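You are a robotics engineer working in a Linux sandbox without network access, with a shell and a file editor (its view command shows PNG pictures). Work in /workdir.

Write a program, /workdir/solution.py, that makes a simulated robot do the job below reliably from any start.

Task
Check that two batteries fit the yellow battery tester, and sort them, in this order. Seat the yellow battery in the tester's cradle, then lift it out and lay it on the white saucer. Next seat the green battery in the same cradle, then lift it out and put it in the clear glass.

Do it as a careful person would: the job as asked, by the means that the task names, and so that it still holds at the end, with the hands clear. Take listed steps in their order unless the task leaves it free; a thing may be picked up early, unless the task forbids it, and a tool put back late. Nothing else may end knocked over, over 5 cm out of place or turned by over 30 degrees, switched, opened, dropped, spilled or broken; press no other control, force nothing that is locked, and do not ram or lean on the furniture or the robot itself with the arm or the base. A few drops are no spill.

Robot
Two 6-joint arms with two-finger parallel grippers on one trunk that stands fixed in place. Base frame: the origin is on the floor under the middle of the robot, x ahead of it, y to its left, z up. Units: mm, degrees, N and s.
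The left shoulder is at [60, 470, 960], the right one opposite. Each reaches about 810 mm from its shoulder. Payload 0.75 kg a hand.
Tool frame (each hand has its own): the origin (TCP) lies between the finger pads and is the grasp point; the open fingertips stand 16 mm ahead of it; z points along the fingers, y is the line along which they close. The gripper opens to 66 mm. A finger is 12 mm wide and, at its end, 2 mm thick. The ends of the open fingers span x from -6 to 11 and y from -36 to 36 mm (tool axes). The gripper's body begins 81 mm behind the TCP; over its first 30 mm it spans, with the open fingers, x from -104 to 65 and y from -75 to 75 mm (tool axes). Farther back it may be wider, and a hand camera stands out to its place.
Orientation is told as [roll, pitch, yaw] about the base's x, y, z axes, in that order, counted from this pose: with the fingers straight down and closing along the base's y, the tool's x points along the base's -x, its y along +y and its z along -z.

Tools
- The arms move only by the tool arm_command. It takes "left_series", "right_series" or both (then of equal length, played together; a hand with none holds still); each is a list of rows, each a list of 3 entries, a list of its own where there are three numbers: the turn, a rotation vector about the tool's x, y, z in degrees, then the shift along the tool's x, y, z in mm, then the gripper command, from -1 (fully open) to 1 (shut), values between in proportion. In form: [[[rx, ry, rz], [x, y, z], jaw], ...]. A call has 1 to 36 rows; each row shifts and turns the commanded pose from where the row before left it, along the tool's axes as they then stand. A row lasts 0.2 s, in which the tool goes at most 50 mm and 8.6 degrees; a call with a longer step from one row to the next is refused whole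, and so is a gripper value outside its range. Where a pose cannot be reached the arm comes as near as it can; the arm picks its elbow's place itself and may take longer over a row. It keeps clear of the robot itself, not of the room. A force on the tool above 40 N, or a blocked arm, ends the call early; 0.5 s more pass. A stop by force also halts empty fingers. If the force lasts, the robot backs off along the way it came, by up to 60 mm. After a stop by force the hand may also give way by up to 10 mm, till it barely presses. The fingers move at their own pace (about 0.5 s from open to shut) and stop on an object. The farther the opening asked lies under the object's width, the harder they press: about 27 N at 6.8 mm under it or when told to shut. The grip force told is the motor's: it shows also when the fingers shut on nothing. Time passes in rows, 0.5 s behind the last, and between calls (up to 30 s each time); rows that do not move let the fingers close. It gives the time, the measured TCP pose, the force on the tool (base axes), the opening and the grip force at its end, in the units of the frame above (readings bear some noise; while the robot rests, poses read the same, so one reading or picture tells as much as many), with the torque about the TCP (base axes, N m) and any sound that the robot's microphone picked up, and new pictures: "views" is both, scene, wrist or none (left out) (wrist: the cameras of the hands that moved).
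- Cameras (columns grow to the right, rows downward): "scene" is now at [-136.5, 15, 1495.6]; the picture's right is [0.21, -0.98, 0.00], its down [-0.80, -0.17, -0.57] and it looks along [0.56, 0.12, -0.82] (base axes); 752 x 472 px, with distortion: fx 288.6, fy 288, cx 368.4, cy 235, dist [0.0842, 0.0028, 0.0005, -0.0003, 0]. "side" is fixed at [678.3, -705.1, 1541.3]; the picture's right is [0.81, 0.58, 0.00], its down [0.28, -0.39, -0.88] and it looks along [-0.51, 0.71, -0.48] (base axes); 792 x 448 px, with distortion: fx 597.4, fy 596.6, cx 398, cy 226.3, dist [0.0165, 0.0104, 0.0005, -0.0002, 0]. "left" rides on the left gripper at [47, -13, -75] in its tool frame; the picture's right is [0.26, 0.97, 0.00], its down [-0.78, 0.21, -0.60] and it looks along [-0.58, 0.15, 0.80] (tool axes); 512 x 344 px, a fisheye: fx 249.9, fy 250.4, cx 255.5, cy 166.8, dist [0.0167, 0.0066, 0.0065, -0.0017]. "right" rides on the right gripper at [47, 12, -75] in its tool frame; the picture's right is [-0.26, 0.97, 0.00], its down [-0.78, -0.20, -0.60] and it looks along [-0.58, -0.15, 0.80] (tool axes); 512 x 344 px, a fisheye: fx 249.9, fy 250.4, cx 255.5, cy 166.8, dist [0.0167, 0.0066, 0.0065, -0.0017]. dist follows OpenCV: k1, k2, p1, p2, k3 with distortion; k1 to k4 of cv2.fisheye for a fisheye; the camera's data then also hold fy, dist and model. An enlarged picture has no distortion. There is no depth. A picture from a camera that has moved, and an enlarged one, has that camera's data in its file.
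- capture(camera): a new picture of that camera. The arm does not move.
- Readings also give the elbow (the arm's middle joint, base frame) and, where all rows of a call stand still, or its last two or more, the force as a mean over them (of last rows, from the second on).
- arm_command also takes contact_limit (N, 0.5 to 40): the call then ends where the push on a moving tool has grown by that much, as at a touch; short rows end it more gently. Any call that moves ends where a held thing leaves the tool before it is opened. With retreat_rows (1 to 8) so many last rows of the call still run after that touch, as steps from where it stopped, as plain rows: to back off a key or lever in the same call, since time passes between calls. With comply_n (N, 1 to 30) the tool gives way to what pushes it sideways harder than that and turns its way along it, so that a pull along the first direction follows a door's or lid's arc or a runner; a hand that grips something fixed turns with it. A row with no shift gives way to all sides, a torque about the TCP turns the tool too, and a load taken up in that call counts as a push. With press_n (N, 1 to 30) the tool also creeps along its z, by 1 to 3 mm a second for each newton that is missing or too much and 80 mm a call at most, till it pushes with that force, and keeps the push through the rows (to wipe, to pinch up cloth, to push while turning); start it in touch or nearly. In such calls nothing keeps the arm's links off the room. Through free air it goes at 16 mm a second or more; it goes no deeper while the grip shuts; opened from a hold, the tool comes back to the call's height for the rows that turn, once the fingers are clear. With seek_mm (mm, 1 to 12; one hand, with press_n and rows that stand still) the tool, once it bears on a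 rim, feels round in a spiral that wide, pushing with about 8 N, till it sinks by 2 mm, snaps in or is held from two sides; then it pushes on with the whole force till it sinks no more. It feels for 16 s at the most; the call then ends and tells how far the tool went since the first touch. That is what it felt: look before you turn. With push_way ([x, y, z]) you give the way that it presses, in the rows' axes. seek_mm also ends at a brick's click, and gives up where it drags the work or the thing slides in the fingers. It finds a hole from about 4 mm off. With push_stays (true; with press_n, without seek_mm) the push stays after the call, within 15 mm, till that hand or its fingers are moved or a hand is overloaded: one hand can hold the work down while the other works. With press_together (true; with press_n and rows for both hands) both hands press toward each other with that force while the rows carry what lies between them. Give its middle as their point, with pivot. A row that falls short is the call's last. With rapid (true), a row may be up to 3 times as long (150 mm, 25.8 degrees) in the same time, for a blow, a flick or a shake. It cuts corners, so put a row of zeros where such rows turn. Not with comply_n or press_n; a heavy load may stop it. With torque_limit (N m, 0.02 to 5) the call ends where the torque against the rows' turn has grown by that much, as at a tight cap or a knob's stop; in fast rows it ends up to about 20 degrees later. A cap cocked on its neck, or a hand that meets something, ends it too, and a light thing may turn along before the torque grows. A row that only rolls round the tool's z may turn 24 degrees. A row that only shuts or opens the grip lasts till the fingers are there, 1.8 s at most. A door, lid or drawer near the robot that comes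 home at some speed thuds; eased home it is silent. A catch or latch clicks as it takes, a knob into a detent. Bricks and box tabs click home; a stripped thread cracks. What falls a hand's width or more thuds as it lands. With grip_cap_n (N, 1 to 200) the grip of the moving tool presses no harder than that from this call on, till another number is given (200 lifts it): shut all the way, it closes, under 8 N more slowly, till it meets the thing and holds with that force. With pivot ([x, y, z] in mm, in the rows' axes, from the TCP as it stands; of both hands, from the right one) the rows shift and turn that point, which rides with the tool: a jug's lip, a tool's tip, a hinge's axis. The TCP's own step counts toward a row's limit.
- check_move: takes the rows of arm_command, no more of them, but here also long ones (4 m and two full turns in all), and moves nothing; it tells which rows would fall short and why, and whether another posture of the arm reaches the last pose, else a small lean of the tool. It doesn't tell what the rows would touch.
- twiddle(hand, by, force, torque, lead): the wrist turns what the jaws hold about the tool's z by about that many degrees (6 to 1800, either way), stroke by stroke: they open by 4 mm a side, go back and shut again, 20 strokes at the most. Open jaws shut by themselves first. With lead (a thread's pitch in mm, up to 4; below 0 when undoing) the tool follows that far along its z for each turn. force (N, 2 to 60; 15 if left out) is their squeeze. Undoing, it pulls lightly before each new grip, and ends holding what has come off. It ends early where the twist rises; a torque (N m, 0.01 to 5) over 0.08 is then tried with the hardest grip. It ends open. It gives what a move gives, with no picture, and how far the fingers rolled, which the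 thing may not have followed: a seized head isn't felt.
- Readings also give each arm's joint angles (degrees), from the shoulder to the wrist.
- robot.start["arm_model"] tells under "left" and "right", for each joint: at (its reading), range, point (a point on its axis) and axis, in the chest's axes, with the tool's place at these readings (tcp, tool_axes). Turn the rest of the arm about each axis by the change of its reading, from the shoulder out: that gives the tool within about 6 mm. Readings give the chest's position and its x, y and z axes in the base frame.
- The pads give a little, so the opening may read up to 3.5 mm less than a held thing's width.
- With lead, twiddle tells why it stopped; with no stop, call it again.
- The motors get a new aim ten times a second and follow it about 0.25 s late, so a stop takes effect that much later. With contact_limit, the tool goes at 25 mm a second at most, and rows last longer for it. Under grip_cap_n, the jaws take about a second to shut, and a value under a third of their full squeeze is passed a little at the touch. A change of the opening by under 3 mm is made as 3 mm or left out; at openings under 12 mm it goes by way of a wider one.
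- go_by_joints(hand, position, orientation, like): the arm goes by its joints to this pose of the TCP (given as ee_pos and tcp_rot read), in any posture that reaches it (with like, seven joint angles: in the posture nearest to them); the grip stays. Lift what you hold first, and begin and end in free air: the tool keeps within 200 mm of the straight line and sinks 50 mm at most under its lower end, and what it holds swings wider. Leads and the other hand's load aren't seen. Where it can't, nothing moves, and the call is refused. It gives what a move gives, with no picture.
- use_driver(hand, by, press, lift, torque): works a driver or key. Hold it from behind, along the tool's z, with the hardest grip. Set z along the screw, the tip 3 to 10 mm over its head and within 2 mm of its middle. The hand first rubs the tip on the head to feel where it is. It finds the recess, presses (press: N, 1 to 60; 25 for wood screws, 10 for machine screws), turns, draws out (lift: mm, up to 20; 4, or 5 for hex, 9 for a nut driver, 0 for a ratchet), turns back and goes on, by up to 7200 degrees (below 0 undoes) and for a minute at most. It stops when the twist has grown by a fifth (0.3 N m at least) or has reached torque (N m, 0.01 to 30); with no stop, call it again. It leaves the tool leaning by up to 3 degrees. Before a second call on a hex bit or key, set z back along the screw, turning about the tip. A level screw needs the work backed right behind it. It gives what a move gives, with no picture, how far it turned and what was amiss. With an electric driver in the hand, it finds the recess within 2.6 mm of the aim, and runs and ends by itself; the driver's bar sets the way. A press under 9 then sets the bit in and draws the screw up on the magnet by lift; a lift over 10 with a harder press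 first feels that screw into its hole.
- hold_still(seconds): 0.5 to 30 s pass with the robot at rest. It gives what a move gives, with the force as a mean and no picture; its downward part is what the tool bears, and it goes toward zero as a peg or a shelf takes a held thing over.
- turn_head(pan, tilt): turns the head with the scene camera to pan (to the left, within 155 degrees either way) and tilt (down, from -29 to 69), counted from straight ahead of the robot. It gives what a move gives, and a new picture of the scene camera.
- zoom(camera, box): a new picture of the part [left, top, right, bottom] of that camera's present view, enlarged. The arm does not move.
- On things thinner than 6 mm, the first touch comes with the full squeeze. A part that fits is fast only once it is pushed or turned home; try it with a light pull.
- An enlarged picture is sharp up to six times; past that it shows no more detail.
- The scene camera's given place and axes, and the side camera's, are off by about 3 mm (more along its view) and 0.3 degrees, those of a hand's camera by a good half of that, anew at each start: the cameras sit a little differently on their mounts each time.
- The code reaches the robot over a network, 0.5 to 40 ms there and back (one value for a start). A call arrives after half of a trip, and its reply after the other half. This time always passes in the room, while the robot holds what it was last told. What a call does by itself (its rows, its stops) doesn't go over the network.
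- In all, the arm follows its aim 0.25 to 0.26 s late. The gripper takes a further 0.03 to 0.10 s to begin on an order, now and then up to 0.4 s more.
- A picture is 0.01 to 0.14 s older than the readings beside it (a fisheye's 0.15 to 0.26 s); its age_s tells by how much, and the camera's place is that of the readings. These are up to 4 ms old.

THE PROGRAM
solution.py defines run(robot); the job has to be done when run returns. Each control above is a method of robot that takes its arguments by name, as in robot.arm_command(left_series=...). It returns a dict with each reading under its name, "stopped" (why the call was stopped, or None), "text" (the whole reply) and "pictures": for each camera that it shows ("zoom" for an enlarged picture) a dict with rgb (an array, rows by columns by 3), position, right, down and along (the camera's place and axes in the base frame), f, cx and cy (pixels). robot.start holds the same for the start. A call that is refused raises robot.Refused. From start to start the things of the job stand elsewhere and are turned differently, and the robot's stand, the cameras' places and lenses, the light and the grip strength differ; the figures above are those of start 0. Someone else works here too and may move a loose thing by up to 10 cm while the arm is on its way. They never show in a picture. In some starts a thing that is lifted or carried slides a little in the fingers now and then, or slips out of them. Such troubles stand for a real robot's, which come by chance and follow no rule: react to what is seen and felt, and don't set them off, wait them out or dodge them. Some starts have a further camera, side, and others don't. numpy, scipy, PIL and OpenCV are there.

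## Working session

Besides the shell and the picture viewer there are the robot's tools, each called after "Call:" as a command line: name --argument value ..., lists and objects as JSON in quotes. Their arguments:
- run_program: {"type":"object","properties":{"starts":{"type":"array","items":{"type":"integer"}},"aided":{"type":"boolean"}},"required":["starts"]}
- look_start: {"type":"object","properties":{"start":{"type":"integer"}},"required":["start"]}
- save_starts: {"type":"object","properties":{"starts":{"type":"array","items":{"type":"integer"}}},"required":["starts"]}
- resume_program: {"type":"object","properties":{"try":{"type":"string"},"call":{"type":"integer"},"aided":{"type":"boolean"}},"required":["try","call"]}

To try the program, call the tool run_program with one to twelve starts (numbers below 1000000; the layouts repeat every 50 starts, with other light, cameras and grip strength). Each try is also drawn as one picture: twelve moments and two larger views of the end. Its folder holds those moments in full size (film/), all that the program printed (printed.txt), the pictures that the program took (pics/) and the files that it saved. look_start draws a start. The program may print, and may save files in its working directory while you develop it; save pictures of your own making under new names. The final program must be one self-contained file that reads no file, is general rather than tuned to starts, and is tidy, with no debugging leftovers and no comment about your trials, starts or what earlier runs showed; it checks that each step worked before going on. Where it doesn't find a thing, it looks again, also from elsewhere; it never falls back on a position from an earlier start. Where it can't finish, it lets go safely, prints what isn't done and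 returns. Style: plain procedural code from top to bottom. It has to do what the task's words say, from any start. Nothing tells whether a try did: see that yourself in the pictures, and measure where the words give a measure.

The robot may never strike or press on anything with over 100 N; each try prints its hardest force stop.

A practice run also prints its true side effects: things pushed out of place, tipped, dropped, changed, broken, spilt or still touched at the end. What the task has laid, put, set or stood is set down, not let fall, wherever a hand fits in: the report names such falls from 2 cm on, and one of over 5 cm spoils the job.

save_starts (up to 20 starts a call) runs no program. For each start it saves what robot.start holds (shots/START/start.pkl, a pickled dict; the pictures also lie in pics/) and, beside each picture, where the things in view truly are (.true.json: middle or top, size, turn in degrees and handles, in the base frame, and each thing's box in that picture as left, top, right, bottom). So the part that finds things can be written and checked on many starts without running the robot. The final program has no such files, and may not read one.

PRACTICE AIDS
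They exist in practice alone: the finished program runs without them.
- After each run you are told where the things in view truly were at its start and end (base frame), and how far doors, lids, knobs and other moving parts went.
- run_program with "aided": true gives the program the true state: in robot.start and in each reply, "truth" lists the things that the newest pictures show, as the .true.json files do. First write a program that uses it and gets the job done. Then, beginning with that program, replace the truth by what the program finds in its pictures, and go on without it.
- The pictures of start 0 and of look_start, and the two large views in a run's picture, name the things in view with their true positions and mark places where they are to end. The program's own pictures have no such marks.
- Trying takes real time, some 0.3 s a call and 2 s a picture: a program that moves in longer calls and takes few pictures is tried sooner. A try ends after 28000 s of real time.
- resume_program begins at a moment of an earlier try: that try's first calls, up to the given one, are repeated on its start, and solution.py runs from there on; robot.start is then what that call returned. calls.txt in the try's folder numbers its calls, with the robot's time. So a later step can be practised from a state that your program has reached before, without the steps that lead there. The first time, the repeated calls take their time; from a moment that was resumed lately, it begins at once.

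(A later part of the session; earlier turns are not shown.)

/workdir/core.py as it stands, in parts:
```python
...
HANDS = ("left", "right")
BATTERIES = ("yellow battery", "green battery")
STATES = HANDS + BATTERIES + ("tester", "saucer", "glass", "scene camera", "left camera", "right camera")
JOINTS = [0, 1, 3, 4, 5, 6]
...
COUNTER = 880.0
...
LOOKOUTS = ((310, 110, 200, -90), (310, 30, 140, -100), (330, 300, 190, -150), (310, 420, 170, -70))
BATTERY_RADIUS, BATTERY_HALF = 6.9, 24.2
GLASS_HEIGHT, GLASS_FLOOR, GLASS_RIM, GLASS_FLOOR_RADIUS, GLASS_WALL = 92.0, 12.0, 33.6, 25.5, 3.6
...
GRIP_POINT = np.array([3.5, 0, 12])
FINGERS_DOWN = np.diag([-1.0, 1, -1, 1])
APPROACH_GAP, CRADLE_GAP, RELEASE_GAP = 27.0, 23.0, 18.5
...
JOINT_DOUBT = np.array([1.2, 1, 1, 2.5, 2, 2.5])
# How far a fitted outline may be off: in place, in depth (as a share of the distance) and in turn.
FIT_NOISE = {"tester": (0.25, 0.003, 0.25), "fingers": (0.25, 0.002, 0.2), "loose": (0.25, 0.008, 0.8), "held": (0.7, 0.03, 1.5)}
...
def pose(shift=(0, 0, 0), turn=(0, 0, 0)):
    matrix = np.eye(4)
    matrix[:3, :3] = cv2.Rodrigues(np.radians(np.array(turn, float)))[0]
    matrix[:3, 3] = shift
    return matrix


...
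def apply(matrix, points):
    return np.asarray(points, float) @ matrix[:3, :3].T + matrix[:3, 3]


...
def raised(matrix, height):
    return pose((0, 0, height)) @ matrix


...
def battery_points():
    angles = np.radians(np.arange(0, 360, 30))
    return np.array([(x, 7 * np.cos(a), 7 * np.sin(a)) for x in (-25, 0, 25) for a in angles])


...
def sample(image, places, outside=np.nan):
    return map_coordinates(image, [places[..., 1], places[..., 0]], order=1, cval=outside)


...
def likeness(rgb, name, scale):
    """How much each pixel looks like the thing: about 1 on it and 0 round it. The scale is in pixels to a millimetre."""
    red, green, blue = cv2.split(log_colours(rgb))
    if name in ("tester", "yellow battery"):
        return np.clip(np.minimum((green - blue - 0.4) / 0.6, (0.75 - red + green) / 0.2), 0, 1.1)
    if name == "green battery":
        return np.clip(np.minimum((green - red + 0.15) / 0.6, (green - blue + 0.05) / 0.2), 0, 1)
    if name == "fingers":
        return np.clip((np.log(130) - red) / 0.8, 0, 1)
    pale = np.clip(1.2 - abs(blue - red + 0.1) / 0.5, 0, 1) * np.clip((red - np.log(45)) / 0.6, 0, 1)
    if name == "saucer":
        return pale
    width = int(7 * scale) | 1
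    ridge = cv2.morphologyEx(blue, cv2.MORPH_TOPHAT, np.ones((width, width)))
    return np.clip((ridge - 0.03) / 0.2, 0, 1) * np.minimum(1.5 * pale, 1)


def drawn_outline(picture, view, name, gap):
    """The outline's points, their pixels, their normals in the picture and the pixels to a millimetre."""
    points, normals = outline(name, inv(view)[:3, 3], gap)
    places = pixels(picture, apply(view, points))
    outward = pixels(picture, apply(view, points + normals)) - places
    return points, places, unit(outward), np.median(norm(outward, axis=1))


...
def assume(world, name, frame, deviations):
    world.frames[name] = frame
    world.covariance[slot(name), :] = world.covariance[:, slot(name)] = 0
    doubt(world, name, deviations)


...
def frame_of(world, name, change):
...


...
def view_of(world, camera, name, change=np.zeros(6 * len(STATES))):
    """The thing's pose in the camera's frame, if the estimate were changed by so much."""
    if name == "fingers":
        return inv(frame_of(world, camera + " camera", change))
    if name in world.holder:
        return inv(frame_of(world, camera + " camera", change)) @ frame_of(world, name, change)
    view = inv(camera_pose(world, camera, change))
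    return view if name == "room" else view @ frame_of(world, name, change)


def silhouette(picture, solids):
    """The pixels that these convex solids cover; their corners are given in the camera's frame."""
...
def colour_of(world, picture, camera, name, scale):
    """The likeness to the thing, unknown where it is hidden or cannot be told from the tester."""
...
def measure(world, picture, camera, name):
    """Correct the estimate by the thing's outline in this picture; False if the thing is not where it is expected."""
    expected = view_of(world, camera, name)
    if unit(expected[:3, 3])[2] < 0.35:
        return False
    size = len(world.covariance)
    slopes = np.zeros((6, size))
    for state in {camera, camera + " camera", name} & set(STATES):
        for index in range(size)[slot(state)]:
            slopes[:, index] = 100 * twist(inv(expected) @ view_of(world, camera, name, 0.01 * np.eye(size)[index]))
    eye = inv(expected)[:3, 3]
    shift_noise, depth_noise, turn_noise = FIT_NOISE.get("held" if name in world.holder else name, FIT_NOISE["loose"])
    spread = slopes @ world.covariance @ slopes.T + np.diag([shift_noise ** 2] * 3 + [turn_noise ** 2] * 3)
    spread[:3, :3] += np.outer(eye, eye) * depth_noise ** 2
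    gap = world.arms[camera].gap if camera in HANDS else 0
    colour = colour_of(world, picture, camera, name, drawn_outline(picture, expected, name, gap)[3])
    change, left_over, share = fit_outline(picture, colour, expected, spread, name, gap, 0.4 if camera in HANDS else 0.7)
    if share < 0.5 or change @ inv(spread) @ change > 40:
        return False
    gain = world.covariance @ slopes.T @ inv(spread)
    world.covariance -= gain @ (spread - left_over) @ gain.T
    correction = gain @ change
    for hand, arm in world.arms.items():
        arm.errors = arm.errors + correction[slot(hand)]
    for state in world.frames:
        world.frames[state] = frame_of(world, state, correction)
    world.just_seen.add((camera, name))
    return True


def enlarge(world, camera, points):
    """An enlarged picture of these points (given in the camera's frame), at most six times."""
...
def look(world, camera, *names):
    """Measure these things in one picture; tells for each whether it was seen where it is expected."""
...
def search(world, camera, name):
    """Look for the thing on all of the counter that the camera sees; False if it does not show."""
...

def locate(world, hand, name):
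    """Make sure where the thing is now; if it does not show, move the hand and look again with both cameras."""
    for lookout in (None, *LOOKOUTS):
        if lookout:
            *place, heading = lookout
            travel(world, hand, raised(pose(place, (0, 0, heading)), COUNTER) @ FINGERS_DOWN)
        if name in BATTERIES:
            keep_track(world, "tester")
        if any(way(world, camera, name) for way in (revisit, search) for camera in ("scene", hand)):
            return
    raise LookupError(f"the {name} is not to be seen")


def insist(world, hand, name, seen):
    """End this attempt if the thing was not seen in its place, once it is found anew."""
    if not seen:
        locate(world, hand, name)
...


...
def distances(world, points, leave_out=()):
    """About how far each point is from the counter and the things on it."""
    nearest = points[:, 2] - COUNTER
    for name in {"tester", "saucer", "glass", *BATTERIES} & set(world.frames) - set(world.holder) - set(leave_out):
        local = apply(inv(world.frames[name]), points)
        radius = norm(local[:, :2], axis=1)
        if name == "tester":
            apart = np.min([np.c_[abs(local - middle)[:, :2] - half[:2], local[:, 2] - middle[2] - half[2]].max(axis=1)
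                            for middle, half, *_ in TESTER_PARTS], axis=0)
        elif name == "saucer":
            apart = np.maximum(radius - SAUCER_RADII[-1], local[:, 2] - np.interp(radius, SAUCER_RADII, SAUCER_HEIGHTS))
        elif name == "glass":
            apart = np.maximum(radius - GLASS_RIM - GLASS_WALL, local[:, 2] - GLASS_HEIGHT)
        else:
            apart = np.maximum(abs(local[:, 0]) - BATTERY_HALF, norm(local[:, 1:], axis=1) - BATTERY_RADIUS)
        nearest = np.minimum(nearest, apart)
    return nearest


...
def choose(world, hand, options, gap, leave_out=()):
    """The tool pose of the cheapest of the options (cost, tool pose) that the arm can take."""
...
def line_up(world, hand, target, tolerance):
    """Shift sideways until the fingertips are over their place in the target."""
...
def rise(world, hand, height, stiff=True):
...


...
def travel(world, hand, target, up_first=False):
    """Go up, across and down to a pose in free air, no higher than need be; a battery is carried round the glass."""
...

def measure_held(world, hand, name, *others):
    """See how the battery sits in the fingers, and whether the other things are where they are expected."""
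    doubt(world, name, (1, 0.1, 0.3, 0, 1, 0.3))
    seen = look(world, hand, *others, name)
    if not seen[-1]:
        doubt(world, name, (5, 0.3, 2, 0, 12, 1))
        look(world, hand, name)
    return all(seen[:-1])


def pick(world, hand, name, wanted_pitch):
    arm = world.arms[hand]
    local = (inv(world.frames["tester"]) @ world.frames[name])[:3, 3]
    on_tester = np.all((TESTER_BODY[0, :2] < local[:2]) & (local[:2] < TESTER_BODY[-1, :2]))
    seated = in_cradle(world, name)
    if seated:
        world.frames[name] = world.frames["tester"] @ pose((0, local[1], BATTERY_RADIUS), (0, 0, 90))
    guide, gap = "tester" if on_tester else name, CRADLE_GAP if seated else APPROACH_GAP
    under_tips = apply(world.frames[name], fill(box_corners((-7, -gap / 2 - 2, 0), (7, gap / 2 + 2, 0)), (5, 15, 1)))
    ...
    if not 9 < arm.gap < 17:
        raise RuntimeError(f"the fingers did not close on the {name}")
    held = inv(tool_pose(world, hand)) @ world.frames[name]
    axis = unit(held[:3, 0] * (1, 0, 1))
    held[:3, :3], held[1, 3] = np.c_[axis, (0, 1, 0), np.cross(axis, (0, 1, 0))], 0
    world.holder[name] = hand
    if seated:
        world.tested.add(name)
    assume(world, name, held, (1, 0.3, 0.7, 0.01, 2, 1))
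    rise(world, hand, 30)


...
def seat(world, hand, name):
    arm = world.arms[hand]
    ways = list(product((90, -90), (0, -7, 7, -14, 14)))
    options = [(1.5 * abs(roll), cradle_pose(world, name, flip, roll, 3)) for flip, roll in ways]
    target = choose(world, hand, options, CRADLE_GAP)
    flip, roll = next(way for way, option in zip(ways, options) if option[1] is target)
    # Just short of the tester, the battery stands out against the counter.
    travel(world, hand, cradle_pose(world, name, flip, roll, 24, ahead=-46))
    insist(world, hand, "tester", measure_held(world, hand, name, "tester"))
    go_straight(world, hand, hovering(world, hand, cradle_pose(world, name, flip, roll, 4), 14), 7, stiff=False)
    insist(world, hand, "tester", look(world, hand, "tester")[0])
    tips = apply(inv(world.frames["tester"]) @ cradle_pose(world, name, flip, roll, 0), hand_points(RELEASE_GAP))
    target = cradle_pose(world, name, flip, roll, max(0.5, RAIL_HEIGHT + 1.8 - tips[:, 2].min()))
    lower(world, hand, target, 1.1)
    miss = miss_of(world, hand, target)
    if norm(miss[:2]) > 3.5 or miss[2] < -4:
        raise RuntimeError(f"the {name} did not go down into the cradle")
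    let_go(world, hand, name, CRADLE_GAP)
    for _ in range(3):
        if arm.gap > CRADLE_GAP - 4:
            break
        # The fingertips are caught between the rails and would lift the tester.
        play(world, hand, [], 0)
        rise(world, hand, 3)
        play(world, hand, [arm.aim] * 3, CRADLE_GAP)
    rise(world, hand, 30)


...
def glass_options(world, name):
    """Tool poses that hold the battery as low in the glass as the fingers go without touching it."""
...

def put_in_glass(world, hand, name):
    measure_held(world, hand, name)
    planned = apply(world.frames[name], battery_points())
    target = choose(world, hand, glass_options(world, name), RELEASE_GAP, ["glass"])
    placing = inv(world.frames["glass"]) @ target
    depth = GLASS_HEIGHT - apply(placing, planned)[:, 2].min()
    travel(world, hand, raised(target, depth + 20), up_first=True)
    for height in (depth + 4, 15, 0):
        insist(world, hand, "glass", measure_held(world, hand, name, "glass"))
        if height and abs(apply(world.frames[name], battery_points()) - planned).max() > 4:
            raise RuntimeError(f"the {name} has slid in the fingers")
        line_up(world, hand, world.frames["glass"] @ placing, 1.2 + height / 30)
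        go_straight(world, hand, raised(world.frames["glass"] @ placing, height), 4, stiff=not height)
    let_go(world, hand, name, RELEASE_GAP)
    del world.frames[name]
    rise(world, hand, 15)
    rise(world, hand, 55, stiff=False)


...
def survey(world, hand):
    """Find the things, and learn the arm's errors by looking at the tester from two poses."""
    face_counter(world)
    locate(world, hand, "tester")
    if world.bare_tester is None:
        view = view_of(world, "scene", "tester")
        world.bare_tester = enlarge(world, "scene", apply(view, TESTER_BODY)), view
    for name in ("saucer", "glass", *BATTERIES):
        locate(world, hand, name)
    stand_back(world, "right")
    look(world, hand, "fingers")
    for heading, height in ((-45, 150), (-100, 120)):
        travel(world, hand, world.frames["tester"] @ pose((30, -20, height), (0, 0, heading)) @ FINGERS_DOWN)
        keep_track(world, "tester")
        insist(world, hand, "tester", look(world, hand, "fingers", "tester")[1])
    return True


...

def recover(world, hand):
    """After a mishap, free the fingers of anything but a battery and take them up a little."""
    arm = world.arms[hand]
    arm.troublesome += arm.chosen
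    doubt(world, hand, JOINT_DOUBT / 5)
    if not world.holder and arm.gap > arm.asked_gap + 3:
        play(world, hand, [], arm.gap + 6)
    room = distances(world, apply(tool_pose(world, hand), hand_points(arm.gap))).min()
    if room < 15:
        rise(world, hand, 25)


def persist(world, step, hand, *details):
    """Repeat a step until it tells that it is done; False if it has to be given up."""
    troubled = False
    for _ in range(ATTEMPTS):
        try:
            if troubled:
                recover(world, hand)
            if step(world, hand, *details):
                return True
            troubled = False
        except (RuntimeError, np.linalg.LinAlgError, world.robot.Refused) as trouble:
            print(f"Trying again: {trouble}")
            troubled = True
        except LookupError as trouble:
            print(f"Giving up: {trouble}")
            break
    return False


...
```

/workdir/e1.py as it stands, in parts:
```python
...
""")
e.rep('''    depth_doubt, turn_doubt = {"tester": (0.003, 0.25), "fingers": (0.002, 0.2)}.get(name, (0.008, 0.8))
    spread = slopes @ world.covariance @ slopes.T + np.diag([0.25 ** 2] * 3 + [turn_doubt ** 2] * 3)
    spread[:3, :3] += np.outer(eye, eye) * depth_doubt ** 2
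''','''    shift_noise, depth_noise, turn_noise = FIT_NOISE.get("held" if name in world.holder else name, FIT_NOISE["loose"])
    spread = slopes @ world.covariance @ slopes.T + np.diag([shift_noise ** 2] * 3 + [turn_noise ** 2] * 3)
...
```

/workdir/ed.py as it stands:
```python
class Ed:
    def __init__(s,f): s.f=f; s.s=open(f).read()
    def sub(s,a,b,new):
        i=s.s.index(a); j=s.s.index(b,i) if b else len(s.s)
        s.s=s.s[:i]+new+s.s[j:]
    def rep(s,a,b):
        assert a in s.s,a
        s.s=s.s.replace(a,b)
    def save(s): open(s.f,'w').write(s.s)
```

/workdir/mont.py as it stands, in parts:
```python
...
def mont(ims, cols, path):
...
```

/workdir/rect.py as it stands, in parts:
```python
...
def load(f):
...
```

View /workdir/v/a.png

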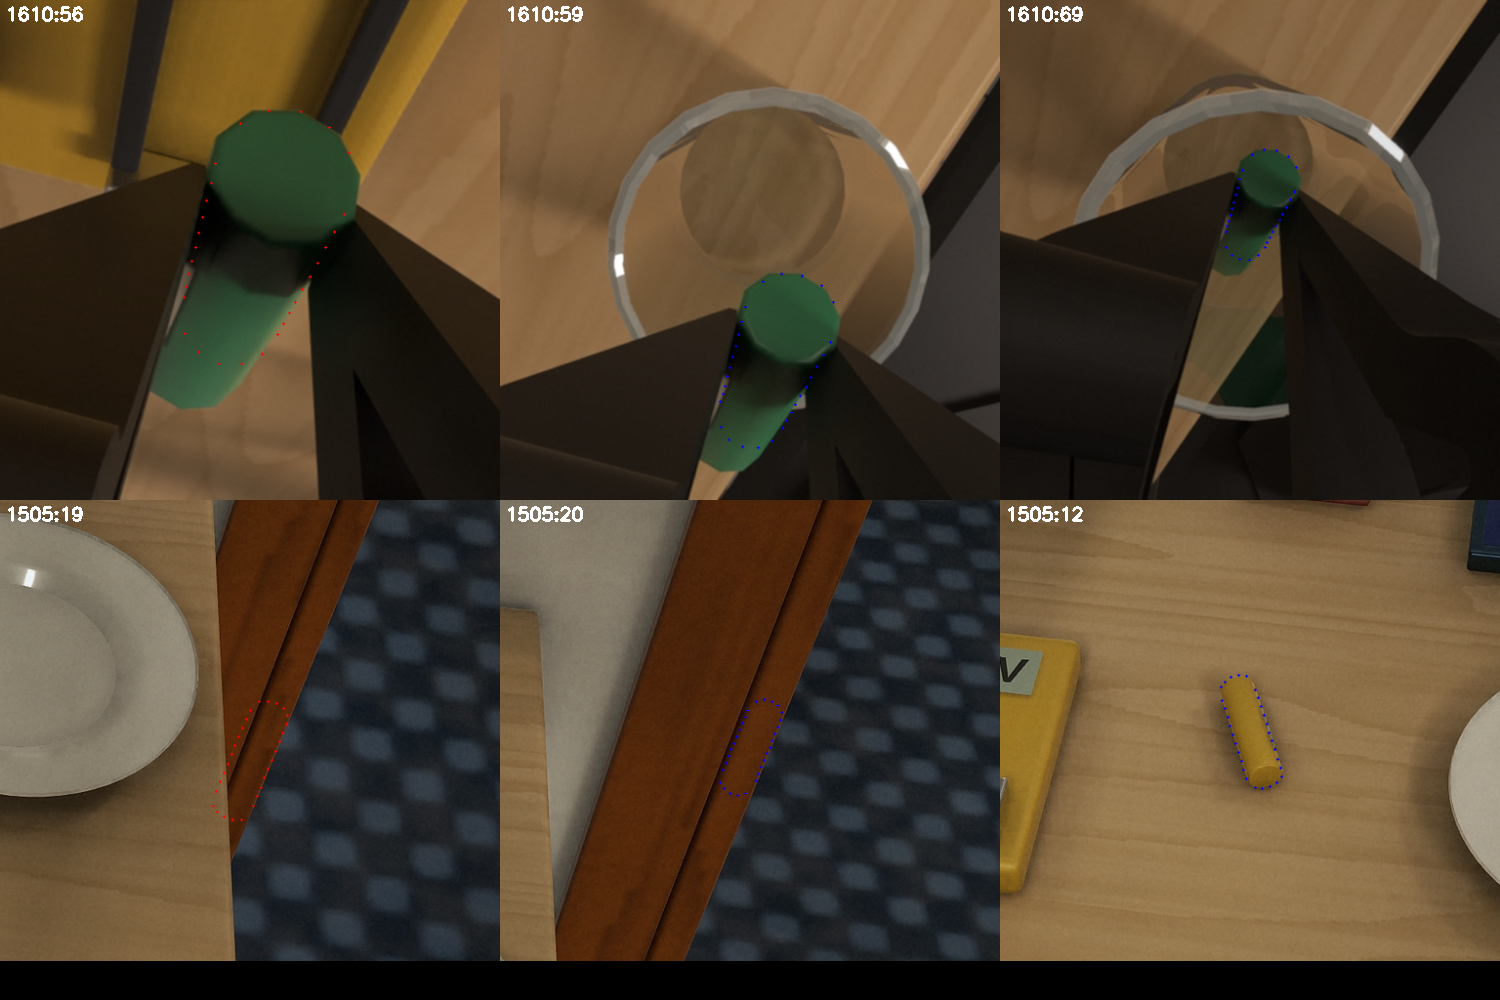

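```bash
cd /workdir && cat > lg.py <<'E'
import pickle,time,sys,functools
from core import *
import core
np.set_printoptions(precision=2,suppress=True,linewidth=200)
@functools.lru_cache(2)
def LL(run): return pickle.load(open(run+'/log.pkl','rb'))
def W(run,i):
    import copy
    e=LL(run)[i]
    w=SimpleNamespace(**copy.deepcopy({'just_seen':set(),**e['world']})); w.lenses=e['lenses']; w.robot=None
    return w,e
E
python t3.py
```

```text
(no output)
```

View /workdir/v/a.png

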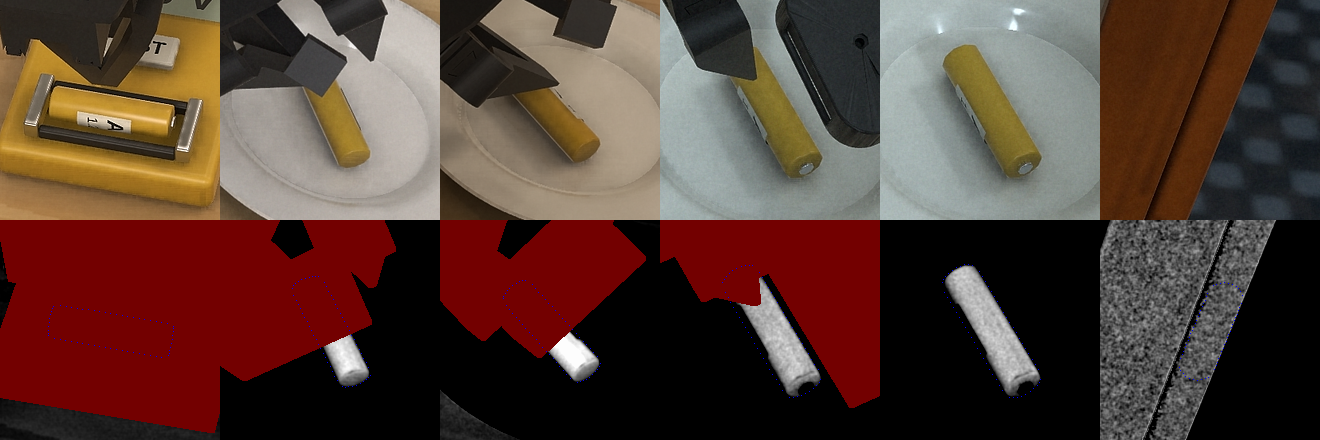

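```bash
cd /workdir && cat > t4.py <<'E'
from lg import *
import copy
H=pickle.load(open('held.pkl','rb'))
def fit(w,picture,hand,name,held):
    mount=inv(w.frames[hand+' camera'])
    colour=colour_of(w,picture,hand,name,1)
    pinch=pose((apply(inv(held),GRIP_POINT)[0],0,0))
    def moved(slide,swing): return held@pinch@pose(turn=(0,swing,0))@pose((slide,0,0))@inv(pinch)
    def match(way):
        _,places,outward,scale=drawn_outline(picture,mount@moved(*way),name,0)
        steps=np.array([0.6,1.5,3])[:,None,None]*scale*outward
        return np.nansum(sample(colour,places-steps)-sample(colour,places+steps))/3-0.15*abs(way[0])-0.08*abs(way[1])
    best=max(product(range(-14,15,2),range(-40,41,4)),key=match)
    best=max(best+np.array(list(product(np.arange(-1.5,2,.5),range(-3,4)))),key=match)
    return best,match(best),match((0,0)),moved(*best)
out=[]
t=time.time()
for r,i,e,nom in H:
    w=SimpleNamespace(**{'just_seen':set(),**e['world']}); w.lenses=e['lenses']
    b,m,m0,f=fit(w,e['picture'],e['camera'],e['name'],nom)
    kind=e['name'][0]+('T' if e['name'] in w.tested else 'S')+('+' if nom[0,3]>10 else '-' if nom[0,3]<-4 else '0')
    out.append((kind,r[5:],i,*b,m,m0))
print((time.time()-t)/len(H))
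for k in sorted({o[0] for o in out}):
    a=np.array([o[3:] for o in out if o[0]==k]);print(k,len(a),'mean',a.mean(0),'sd',a.std(0)[:2],'min',a.min(0),'max',a.max(0)[:2])
print([(o[0],o[1],o[2],float(o[3]),float(o[4]),round(o[5]),round(o[6])) for o in out if abs(o[3])>3.5 or abs(o[4])>6])
E
python t4.py
```

```text
Traceback (most recent call last):
  File "/workdir/t4.py", line 21, in <module>
    kind=e['name'][0]+('T' if e['name'] in w.tested else 'S')+('+' if nom[0,3]>10 else '-' if nom[0,3]<-4 else '0')
                                           ^^^^^^^^
AttributeError: 'types.SimpleNamespace' object has no attribute 'tested'
```

```bash
cd /workdir && sed -i "s/^for r,i,e,nom in H:/for r,i,e,nom in H:\n    if 'tested' not in e['world']: continue/" t4.py && python t4.py
```

```text
0.09762311078276228
gS0 30 mean [-0.07  1.63 23.3  22.47] sd [0.54 2.58] min [-1.5  -3.   17.66 16.7 ] max [ 1. 10.]
gT+ 68 mean [ 1.6  -4.68 35.39 32.31] sd [3.65 6.26] min [ -1.   -21.    23.42  20.44] max [14. 10.]
gT- 70 mean [-0.19  2.11 21.23 19.38] sd [0.74 2.89] min [-3.   -2.   17.17 11.65] max [ 1. 11.]
yS0 31 mean [ 0.03 -2.06 17.08 16.55] sd [0.4  4.72] min [ -0.5  -12.    11.5   11.21] max [ 1. 11.]
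yT0 20 mean [-1.57  5.15 17.93 14.92] sd [0.78 4.16] min [-2.5  -4.   12.64  9.99] max [ 0.5 10. ]
[('yS0', '015_start27', 21, 0.5, -12.0, 17, 16), ('gT-', '015_start27', 68, -0.5, 11.0, 20, 13), ('gT-', '015_start27', 70, -0.5, 11.0, 19, 13), ('gT-', '015_start27', 72, -1.0, 10.0, 19, 12), ('gT-', '015_start27', 74, -0.5, 10.0, 18, 12), ('yT0', '015_start33', 33, 0.0, 7.0, 18, 17), ('yT0', '015_start37', 33, 0.5, 8.0, 25, 22), ('yT0', '015_start8', 33, -1.5, 10.0, 18, 13), ('gT+', '015_start8', 56, 12.5, -19.0, 37, 28), ('gT+', '015_start8', 58, 12.5, -19.0, 37, 29), ('gT+', '015_start8', 60, 12.5, -19.0, 37, 30), ('gT+', '015_start8', 62, 3.0, -17.0, 34, 22), ('yT0', '015_start9', 33, -2.5, 8.0, 20, 16), ('yT0', '016_start1020', 33, -2.0, 7.0, 18, 15), ('gT+', '016_start1020', 63, 1.0, -11.0, 38, 32), ('yT0', '016_start111', 34, -1.5, 7.0, 19, 16), ('yT0', '016_start1122', 33, -1.5, 9.0, 15, 12), ('yT0', '016_start1122', 34, -2.0, 10.0, 19, 15), ('gS0', '016_start1122', 51, 0.0, 7.0, 22, 19), ('gT+', '016_start1230', 66, -1.0, -10.0, 30, 27), ('yT0', '016_start212', 33, -2.0, 7.0, 13, 10), ('gT+', '016_start212', 56, 13.5, -21.0, 36, 26), ('gT+', '016_start212', 58, 14.0, -21.0, 35, 27), ('gT+', '016_start212', 60, 14.0, -21.0, 35, 28), ('gT+', '016_start212', 62, 2.0, -16.0, 33, 20), ('yS0', '016_start313', 21, 0.0, -7.0, 17, 16), ('yT0', '016_start313', 33, -0.5, 10.0, 17, 14), ('yT0', '016_start414', 33, -2.0, 9.0, 19, 15), ('gT+', '016_start414', 66, 0.0, 10.0, 27, 24), ('gT-', '016_start616', 64, -0.5, 7.0, 18, 13), ('yS0', '016_start717', 21, 0.0, -10.0, 16, 16), ('gS0', '017_start1122', 54, 0.5, 10.0, 21, 17), ('gT-', '017_start1122', 65, 0.0, 7.0, 21, 18), ('gT+', '017_start1300', 64, 0.5, -7.0, 23, 21), ('yS0', '017_start1403', 21, -0.5, -9.0, 15, 14), ('gT+',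 '017_start1824', 62, 1.0, -13.0, 33, 29), ('yS0', '017_start1925', 21, 0.0, -8.0, 16, 15), ('gT+', '017_start1925', 62, 1.0, -14.0, 37, 32), ('yS0', '017_start2229', 21, 0.5, 11.0, 21, 19), ('yS0', '017_start313', 21, 0.0, -11.0, 15, 14)]
```

```bash
cd /workdir && cat > t5.py <<'E'
exec(open('t4.py').read().split('out=[]')[0])
from mont import mont
ims=[]
want=[tuple(a.split(':')) for a in sys.argv[1:]]
for r,i,e,nom in H:
    if (r[5:],str(i)) not in want: continue
    w=SimpleNamespace(**{'just_seen':set(),**e['world']}); w.lenses=e['lenses']
    b,m,m0,f=fit(w,e['picture'],e['camera'],e['name'],nom)
    im=e['picture']['rgb'].copy()
    for fr,c in ((nom,(0,0,255)),(f,(255,0,0))):
        for u in drawn_outline(e['picture'],inv(w.frames['left camera'])@fr,e['name'],0)[1]:cv2.circle(im,tuple(np.round(u).astype(int)),1,c,-1)
    ims.append(cv2.resize(im,None,fx=.75,fy=.75,interpolation=cv2.INTER_AREA))
mont(ims,4,'v/a.png')
E
python t5.py 015_start8:56 016_start212:62 015_start27:68 017_start313:21
```

```text
(no output)
```

View /workdir/v/a.png

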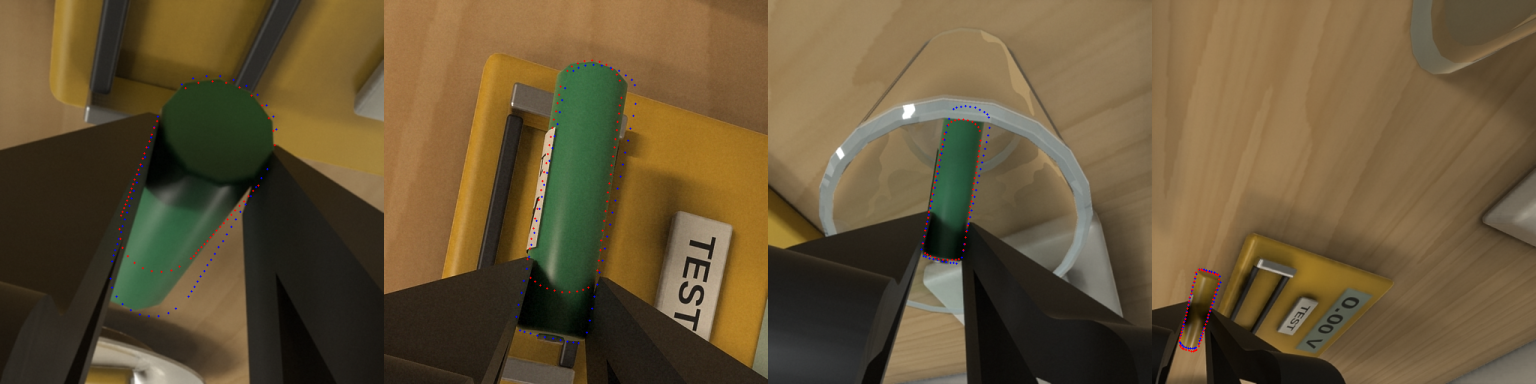

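```bash
cd /workdir && cat > e2.py <<'E'
from ed import Ed
e=Ed('core.py')
e.rep("(0.75 - red + green) / 0.2","(0.56 - red + green) / 0.12")
e.sub("# How far a fitted outline may be off","NUDGE =","")
e.rep('''    shift_noise, depth_noise, turn_noise = FIT_NOISE.get("held" if name in world.holder else name, FIT_NOISE["loose"])
    spread = slopes @ world.covariance @ slopes.T + np.diag([shift_noise ** 2] * 3 + [turn_noise ** 2] * 3)
    spread[:3, :3] += np.outer(eye, eye) * depth_noise ** 2
''','''    depth_doubt, turn_doubt = {"tester": (0.003, 0.25), "fingers": (0.002, 0.2)}.get(name, (0.008, 0.8))
    spread = slopes @ world.covariance @ slopes.T + np.diag([0.25 ** 2] * 3 + [turn_doubt ** 2] * 3)
    spread[:3, :3] += np.outer(eye, eye) * depth_doubt ** 2
''')
e.rep('''    if name in world.holder:
        return inv(frame_of(world, camera + " camera", change)) @ frame_of(world, name, change)
''','')
e.sub("def measure_held(","def pick(",'''def slid(held, slide, swing, skew=0):
    """The held battery's pose once it has slid along its axis and turned about the fingertips."""
    pinch = apply(inv(held), GRIP_POINT)[0]
    return held @ pose((pinch, 0, 0), (0, swing, skew)) @ pose((slide - pinch, 0, 0))


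def measure_held(world, hand, name):
    """See how the battery sits in the fingers now; tells by how much it has moved."""
    held, mount = world.frames[name], view_of(world, hand, "fingers")
    picture = enlarge(world, hand, apply(mount @ held, 1.3 * battery_points()))
    colour = colour_of(world, picture, hand, name, 1)
    best = np.zeros(3)
    for steps in (product(range(-14, 15, 2), range(-40, 41, 4), (-4, 0, 4)), product((-1, 0, 1), (-2, 0, 2), (-2, 0, 2))):
        trials, scores = best + list(steps), []
        for trial in trials:
            _, places, outward, scale = drawn_outline(picture, mount @ slid(held, *trial), name, 0)
            across = np.multiply.outer((0.6, 1.5, 3), scale * outward)
            contrast = np.nansum(sample(colour, places - across) - sample(colour, places + across))
            scores.append(contrast - abs(trial) @ (0.9, 0.6, 0.4))
        best = trials[np.argmax(scores)]
    world.frames[name] = slid(held, *best[:2])
    return abs(apply(world.frames[name] - held, battery_points())).max()


''')
e.rep("    assume(world, name, held, (1, 0.3, 0.7, 0.01, 2, 1))\n","    assume(world, name, held, np.zeros(6))\n")
e.rep('''    insist(world, hand, "tester", measure_held(world, hand, name, "tester"))
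''','''    insist(world, hand, "tester", look(world, hand, "tester")[0])
    measure_held(world, hand, name)
''')
e.sub("def put_in_glass(","        line_up(world, hand, world.frames[\"glass\"]",'''def put_in_glass(world, hand, name):
    measure_held(world, hand, name)
    target = choose(world, hand, glass_options(world, name), RELEASE_GAP, ["glass"])
    placing = inv(world.frames["glass"]) @ target
    depth = GLASS_HEIGHT - apply(placing @ world.frames[name], battery_points())[:, 2].min()
    travel(world, hand, raised(target, depth + 20), up_first=True)
    if measure_held(world, hand, name) > 4:
        raise RuntimeError(f"the {name} has slid in the fingers")
    for height in (depth + 4, 15, 0):
        insist(world, hand, "glass", look(world, hand, "glass")[0])
''')
e.rep('''STATES = HANDS + BATTERIES + ("tester", "saucer", "glass", "scene camera", "left camera", "right camera")''',
'''THINGS = ("tester", "saucer", "glass") + BATTERIES
STATES = HANDS + BATTERIES + THINGS[:3] + ("scene camera", "left camera", "right camera")''')
e.rep('{"tester", "saucer", "glass", *BATTERIES} &','set(THINGS) &')
e.rep('for name in ("saucer", "glass", *BATTERIES):','for name in THINGS[1:]:')
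e.rep('''def locate(world, hand, name):''','''def go_to_lookout(world, hand, lookout):
    x, y, height, heading = lookout
    travel(world, hand, pose((x, y, COUNTER + height), (0, 0, heading)) @ FINGERS_DOWN)


def locate(world, hand, name):''')
e.rep('''            *place, heading = lookout
            travel(world, hand, raised(pose(place, (0, 0, heading)), COUNTER) @ FINGERS_DOWN)
''','''            go_to_lookout(world, hand, lookout)
''')
e.rep('''def recover(world, hand):
    """After a mishap, free the fingers of anything but a battery and take them up a little."""''','''def recover(world, hand, mishaps):
    """Free the fingers of anything but a battery and take them up a little; after several mishaps, find all anew."""''')
e.rep('''        rise(world, hand, 25)

''','''        rise(world, hand, 25)
    if mishaps % 3 == 0:
        go_to_lookout(world, hand, LOOKOUTS[0])
        for name in THINGS:
            if name in world.frames and name not in world.holder:
                search(world, "scene", name)

''')
e.rep("    troubled = False\n    for _","    mishaps = 0\n    for _")
e.rep('''            if troubled:
                recover(world, hand)''','''            if mishaps:
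                recover(world, hand, mishaps)''')
e.rep("            troubled = False\n","            mishaps = 0\n")
e.rep("            troubled = True\n","            mishaps += 1\n")
e.save()
E
python e2.py && cat > t6.py <<'E'
from lg import *
import copy
H=pickle.load(open('held.pkl','rb'))
rng=np.random.default_rng(0)
out=[];seen={}
t=time.time()
for r,i,e,nom in H:
    if 'tested' not in e['world']: continue
    w=SimpleNamespace(**copy.deepcopy({'just_seen':set(),**e['world']})); w.lenses=e['lenses']
    n=e['name']
    kind=n[0]+('T' if n in w.tested else 'S')+('+' if nom[0,3]>10 else '-' if nom[0,3]<-4 else '0')
    seen[r,kind]=seen.get((r,kind),0)+1
    if seen[r,kind]>2 or kind=='yT0': continue
    core.enlarge=lambda *a:e['picture']
    w.frames[n]=nom; d=core.measure_held(w,'left',n)
    off=(rng.choice([-7,7]),0) if rng.random()<.5 else (0,rng.choice([-20,20]))
    w.frames[n]=slid(nom,*off); d0=abs(apply(w.frames[n]-nom,battery_points())).max(); core.measure_held(w,'left',n)
    out.append((kind,r[5:],i,d,off[0]!=0,d0,abs(apply(w.frames[n]-nom,battery_points())).max()))
print((time.time()-t)/len(out)/2)
for k in sorted({o[0] for o in out}):
    a=np.array([o[3:] for o in out if o[0]==k]);print(k,len(a),'nominal',np.percentile(a[:,0],[50,90,100]),'slide',np.percentile(a[a[:,1]>0,3],[50,90,100]),'swing',a[a[:,1]==0,2].mean().round(1),np.percentile(a[a[:,1]==0,3],[50,90,100]))
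print([o[:3] for o in out if o[3]>4])
E
python t6.py
```

```text
0.2664741476376851
gS0 30 nominal [0.   1.54 4.68] slide [0.9  2.34 2.85] swing 9.3 [6.63 9.72 9.84]
gT+ 31 nominal [ 1.97  4.7  21.98] slide [ 3.37 21.41 21.98] swing 13.9 [ 2.54  9.67 22.9 ]
gT- 28 nominal [ 1.16 20.33 26.58] slide [ 1.32 23.75 23.81] swing 13.0 [12.42 28.76 31.37]
yS0 31 nominal [0.   1.25 2.8 ] slide [0.   0.89 1.  ] swing 9.2 [5.88 9.4  9.57]
[('gT-', '015_start27', 70), ('gT+', '016_start1020', 57), ('gT+', '016_start313', 57), ('gT+', '016_start313', 59), ('gT-', '016_start515', 61), ('gT-', '016_start515', 63), ('gT-', '016_start616', 58), ('gT-', '016_start616', 60), ('gT+', '016_start919', 68), ('gT+', '016_start919', 70), ('gS0', '017_start1122', 54), ('gT-', '017_start1122', 65), ('gT-', '017_start1122', 67), ('gT+', '017_start1925', 56), ('gT+', '017_start1925', 58), ('gT+', '017_start2128', 58), ('gT+', '017_start2128', 60)]
```

```bash
cd /workdir && cat > e3.py <<'E'
from ed import Ed
e=Ed('core.py')
e.sub("def measure_held(","def pick(",'''def measure_held(world, hand, name):
    """See how the battery sits in the fingers now; tells by how much it has moved."""
    held, mount = world.frames[name], view_of(world, hand, "fingers")
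    points = battery_points()
    picture = enlarge(world, hand, apply(mount @ held, 1.3 * points))
    evidence = np.nan_to_num(np.minimum(colour_of(world, picture, hand, name, 1), CAP) - TAU)
    evidence /= silhouette(picture, [apply(mount @ held, points)]).sum()
    best = np.zeros(3)
    for steps in (product(range(-12, 13, 4), range(-40, 41, 8), [0]), product(range(-3, 4), range(-6, 7, 2), (-3, 0, 3))):
        trials = best + list(steps)
        scores = [evidence[silhouette(picture, [apply(mount @ slid(held, *trial), points)])].sum() for trial in trials]
        best = trials[np.argmax(scores - abs(trials) @ PEN)]
    world.frames[name] = slid(held, *best[:2])
    return abs(apply(world.frames[name] - held, points)).max()


''')
e.save()
E
python e3.py && sed -i 's/^H=pickle/core.CAP,core.TAU,*core.PEN=map(float,sys.argv[1:])\nH=pickle/' t6.py && (python t6.py 0.6 0.25 .002 .0006 .001 > o1 & python t6.py 0.6 0.15 .001 .0003 .001 > o2; wait; cat o1 o2)
```

```text
0.04680290122826894
gS0 30 nominal [2.   5.74 7.5 ] slide [2.26 5.2  7.29] swing 9.3 [ 8.11  9.32 12.05]
gT+ 31 nominal [3.96 4.64 7.23] slide [ 4.69 10.53 10.7 ] swing 13.9 [ 3.47  8.14 14.76]
gT- 28 nominal [2.54 4.14 5.07] slide [2.53 3.72 3.96] swing 13.0 [2.99 4.65 6.17]
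yS0 31 nominal [4.77 6.35 8.61] slide [ 2.    6.   19.74] swing 9.2 [8.76 9.36 9.57]
[('yS0', '015_start21', 22), ('yS0', '015_start21', 27), ('gT-', '015_start21', 68), ('yS0', '015_start27', 21), ('gT-', '015_start27', 70), ('gS0', '015_start8', 46), ('yS0', '015_start9', 21), ('gS0', '015_start9', 47), ('yS0', '016_start1020', 21), ('gS0', '016_start1020', 47), ('gT+', '016_start1020', 57), ('yS0', '016_start1122', 21), ('gS0', '016_start1122', 51), ('gT+', '016_start1230', 60), ('gT+', '016_start1230', 62), ('yS0', '016_start212', 21), ('gT+', '016_start313', 57), ('gT+', '016_start313', 59), ('yS0', '016_start414', 21), ('gT+', '016_start717', 59), ('gS0', '016_start919', 58), ('gT+', '016_start919', 68), ('gT+', '016_start919', 70), ('yS0', '017_start1122', 21), ('gS0', '017_start1122', 54), ('gT+', '017_start1300', 60), ('yS0', '017_start1403', 21), ('gT-', '017_start1403', 59), ('yS0', '017_start1723', 21), ('yS0', '017_start1824', 21), ('yS0', '017_start1925', 21), ('gS0', '017_start1925', 46), ('gT+', '017_start1925', 56), ('gT+', '017_start1925', 58), ('gS0', '017_start2026', 46), ('yS0', '017_start2128', 21), ('yS0', '017_start2229', 21), ('yS0', '017_start313', 21), ('gS0', '017_start313', 46)]
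0.04650033712387085
gS0 30 nominal [2.   6.42 7.5 ] slide [2.26 4.54 4.84] swing 9.3 [ 6.01  9.24 10.29]
gT+ 31 nominal [2.93 4.64 8.89] slide [3.99 7.88 8.85] swing 13.9 [ 3.68  7.78 15.82]
gT- 28 nominal [2.52 3.44 5.07] slide [2.52 2.56 3.25] swing 13.0 [2.72 4.26 4.42]
yS0 31 nominal [3.57 5.55 7.64] slide [4.47 5.54 7.3 ] swing 9.2 [6.38 7.96 9.35]
[('yS0', '015_start21', 27), ('gS0', '015_start8', 46), ('yS0', '015_start9', 21), ('gS0', '015_start9', 47), ('gS0', '016_start1020', 47), ('yS0', '016_start1122', 21), ('gS0', '016_start1122', 51), ('gT+', '016_start1230', 60), ('gT+', '016_start1230', 62), ('yS0', '016_start212', 21), ('yS0', '016_start313', 21), ('gT+', '016_start313', 57), ('yS0', '016_start414', 21), ('gT+', '016_start414', 60), ('gT+', '016_start414', 62), ('gS0', '016_start515', 50), ('gT+', '016_start717', 59), ('gS0', '016_start919', 58), ('gT+', '016_start919', 70), ('yS0', '017_start1122', 21), ('gS0', '017_start1122', 54), ('gT+', '017_start1300', 60), ('yS0', '017_start1403', 21), ('gT-', '017_start1403', 59), ('yS0', '017_start1723', 21), ('yS0', '017_start1824', 21), ('gS0', '017_start1824', 46), ('yS0', '017_start1925', 21), ('gS0', '017_start1925', 46), ('gT+', '017_start1925', 58), ('yS0', '017_start2128', 21), ('gT+', '017_start2128', 58), ('gT+', '017_start2128', 60), ('yS0', '017_start2229', 21), ('gS0', '017_start313', 46)]
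```

```bash
cd /workdir && cat > e3.py <<'E'
from ed import Ed
e=Ed('core.py')
e.sub("def slid(","def pick(",'''def slid(held, slide, swing):
    """The held battery's pose once it has slid along its axis and swung about the fingertips."""
    pinch = apply(inv(held), GRIP_POINT)[0]
    return held @ pose((pinch, 0, 0), (0, swing, 0)) @ pose((slide - pinch, 0, 0))


def measure_held(world, hand, name):
    """See by its two ends how the battery sits in the fingers now; tells by how much it has moved."""
    held, mount = world.frames[name], view_of(world, hand, "fingers")
    picture = enlarge(world, hand, apply(mount @ held, 1.3 * battery_points()))
    colour = colour_of(world, picture, hand, name, 1)
    best = -np.inf
    for slide, swing in product(range(-14, 15), range(-39, 40, 3)):
        points, places, outward, scale = drawn_outline(picture, mount @ slid(held, slide, swing), name, 0)
        across = np.multiply.outer((0.6, 1.5, 3), scale * outward)
        contrast = sample(colour, places - across) - sample(colour, places + across)
        score = np.nansum(contrast[:, abs(points[:, 0]) > BATTERY_HALF - 1]) - CAP * abs(slide) - TAU * abs(swing)
        if score > best:
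            best, world.frames[name] = score, slid(held, slide, swing)
    return abs(apply(world.frames[name] - held, battery_points())).max()


''')
e.save()
E
python e3.py && (python t6.py 0.7 0.4 > o1 & python t6.py 0.5 0.25 > o2; wait; cat o1 o2)
```

```text
0.2136389176050822
gS0 30 nominal [1.   2.87 4.3 ] slide [1.17 2.27 2.83] swing 9.3 [3.08 9.73 9.96]
gT+ 31 nominal [2.05 2.65 5.33] slide [2.5  4.7  5.33] swing 13.9 [2.71 3.98 5.72]
gT- 28 nominal [0.41 2.62 3.77] slide [0.82 2.43 2.66] swing 13.0 [ 1.51  9.94 14.22]
yS0 31 nominal [0.   1.42 5.51] slide [0.   1.41 1.47] swing 9.2 [4.31 9.37 9.4 ]
[('gT+', '015_start8', 56), ('gT+', '016_start1020', 57), ('gS0', '016_start414', 50), ('gS0', '017_start1122', 54), ('yS0', '017_start2229', 21)]
0.21219661931196848
gS0 30 nominal [1.34 3.28 5.62] slide [1.17 2.27 2.83] swing 9.3 [2.29 5.19 9.96]
gT+ 31 nominal [2.19 4.63 5.33] slide [2.51 4.7  5.33] swing 13.9 [2.74 4.61 5.72]
gT- 28 nominal [0.41 2.62 3.77] slide [0.82 2.43 2.66] swing 13.0 [ 1.5   8.7  17.82]
yS0 31 nominal [1.   1.55 5.51] slide [0.   1.6  2.69] swing 9.2 [3.64 9.22 9.4 ]
[('gT+', '015_start8', 56), ('gT+', '016_start1020', 57), ('gT+', '016_start111', 58), ('gT+', '016_start212', 56), ('gS0', '016_start414', 50), ('gS0', '017_start1122', 54), ('gT+', '017_start1824', 56), ('yS0', '017_start2229', 21), ('gS0', '017_start313', 46)]
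```

```bash
cd /workdir && sed -i 's/CAP \* abs(slide) - TAU \* abs(swing)/0.7 * abs(slide) - 0.4 * abs(swing)/' core.py && cat > fake.py <<'E'

# ---- belief corruption
_rng=None;_faked=set()
def _fake(fn,which):
    f=globals()[fn]
    def g(world,hand,name,*a):
        global _rng
        if _rng is None: _rng=np.random.default_rng(int(abs(world.frames['glass'][0,3])*1000))
        thing=which or name
        if (fn,name) not in _faked and (which or name[0]=='g'):
            _faked.add((fn,name))
            for _ in range(100):
                a_=_rng.uniform(0,6.28); d=_rng.uniform(15,100)*np.array([np.cos(a_),np.sin(a_),0])
                new=pose(d)@world.frames[thing]@pose(turn=(0,0,_rng.uniform(-40,40)))
                if distances(world,new[None,:3,3]*(1,1,0)+(0,0,COUNTER+80),[thing])[0]>50: break
            print('FAKE',thing,d); world.frames[thing]=new
        return f(world,hand,name,*a)
    globals()[fn]=g
_fake('pick',None);_fake('seat','tester');_fake('lay_on_saucer','saucer');_fake('put_in_glass','glass')
E
cat core.py dev.py fake.py > solution.py; grep -n -E 'CAP|TAU|PEN\b' core.py; python -c "import solution"
```

```text
(no output)
```

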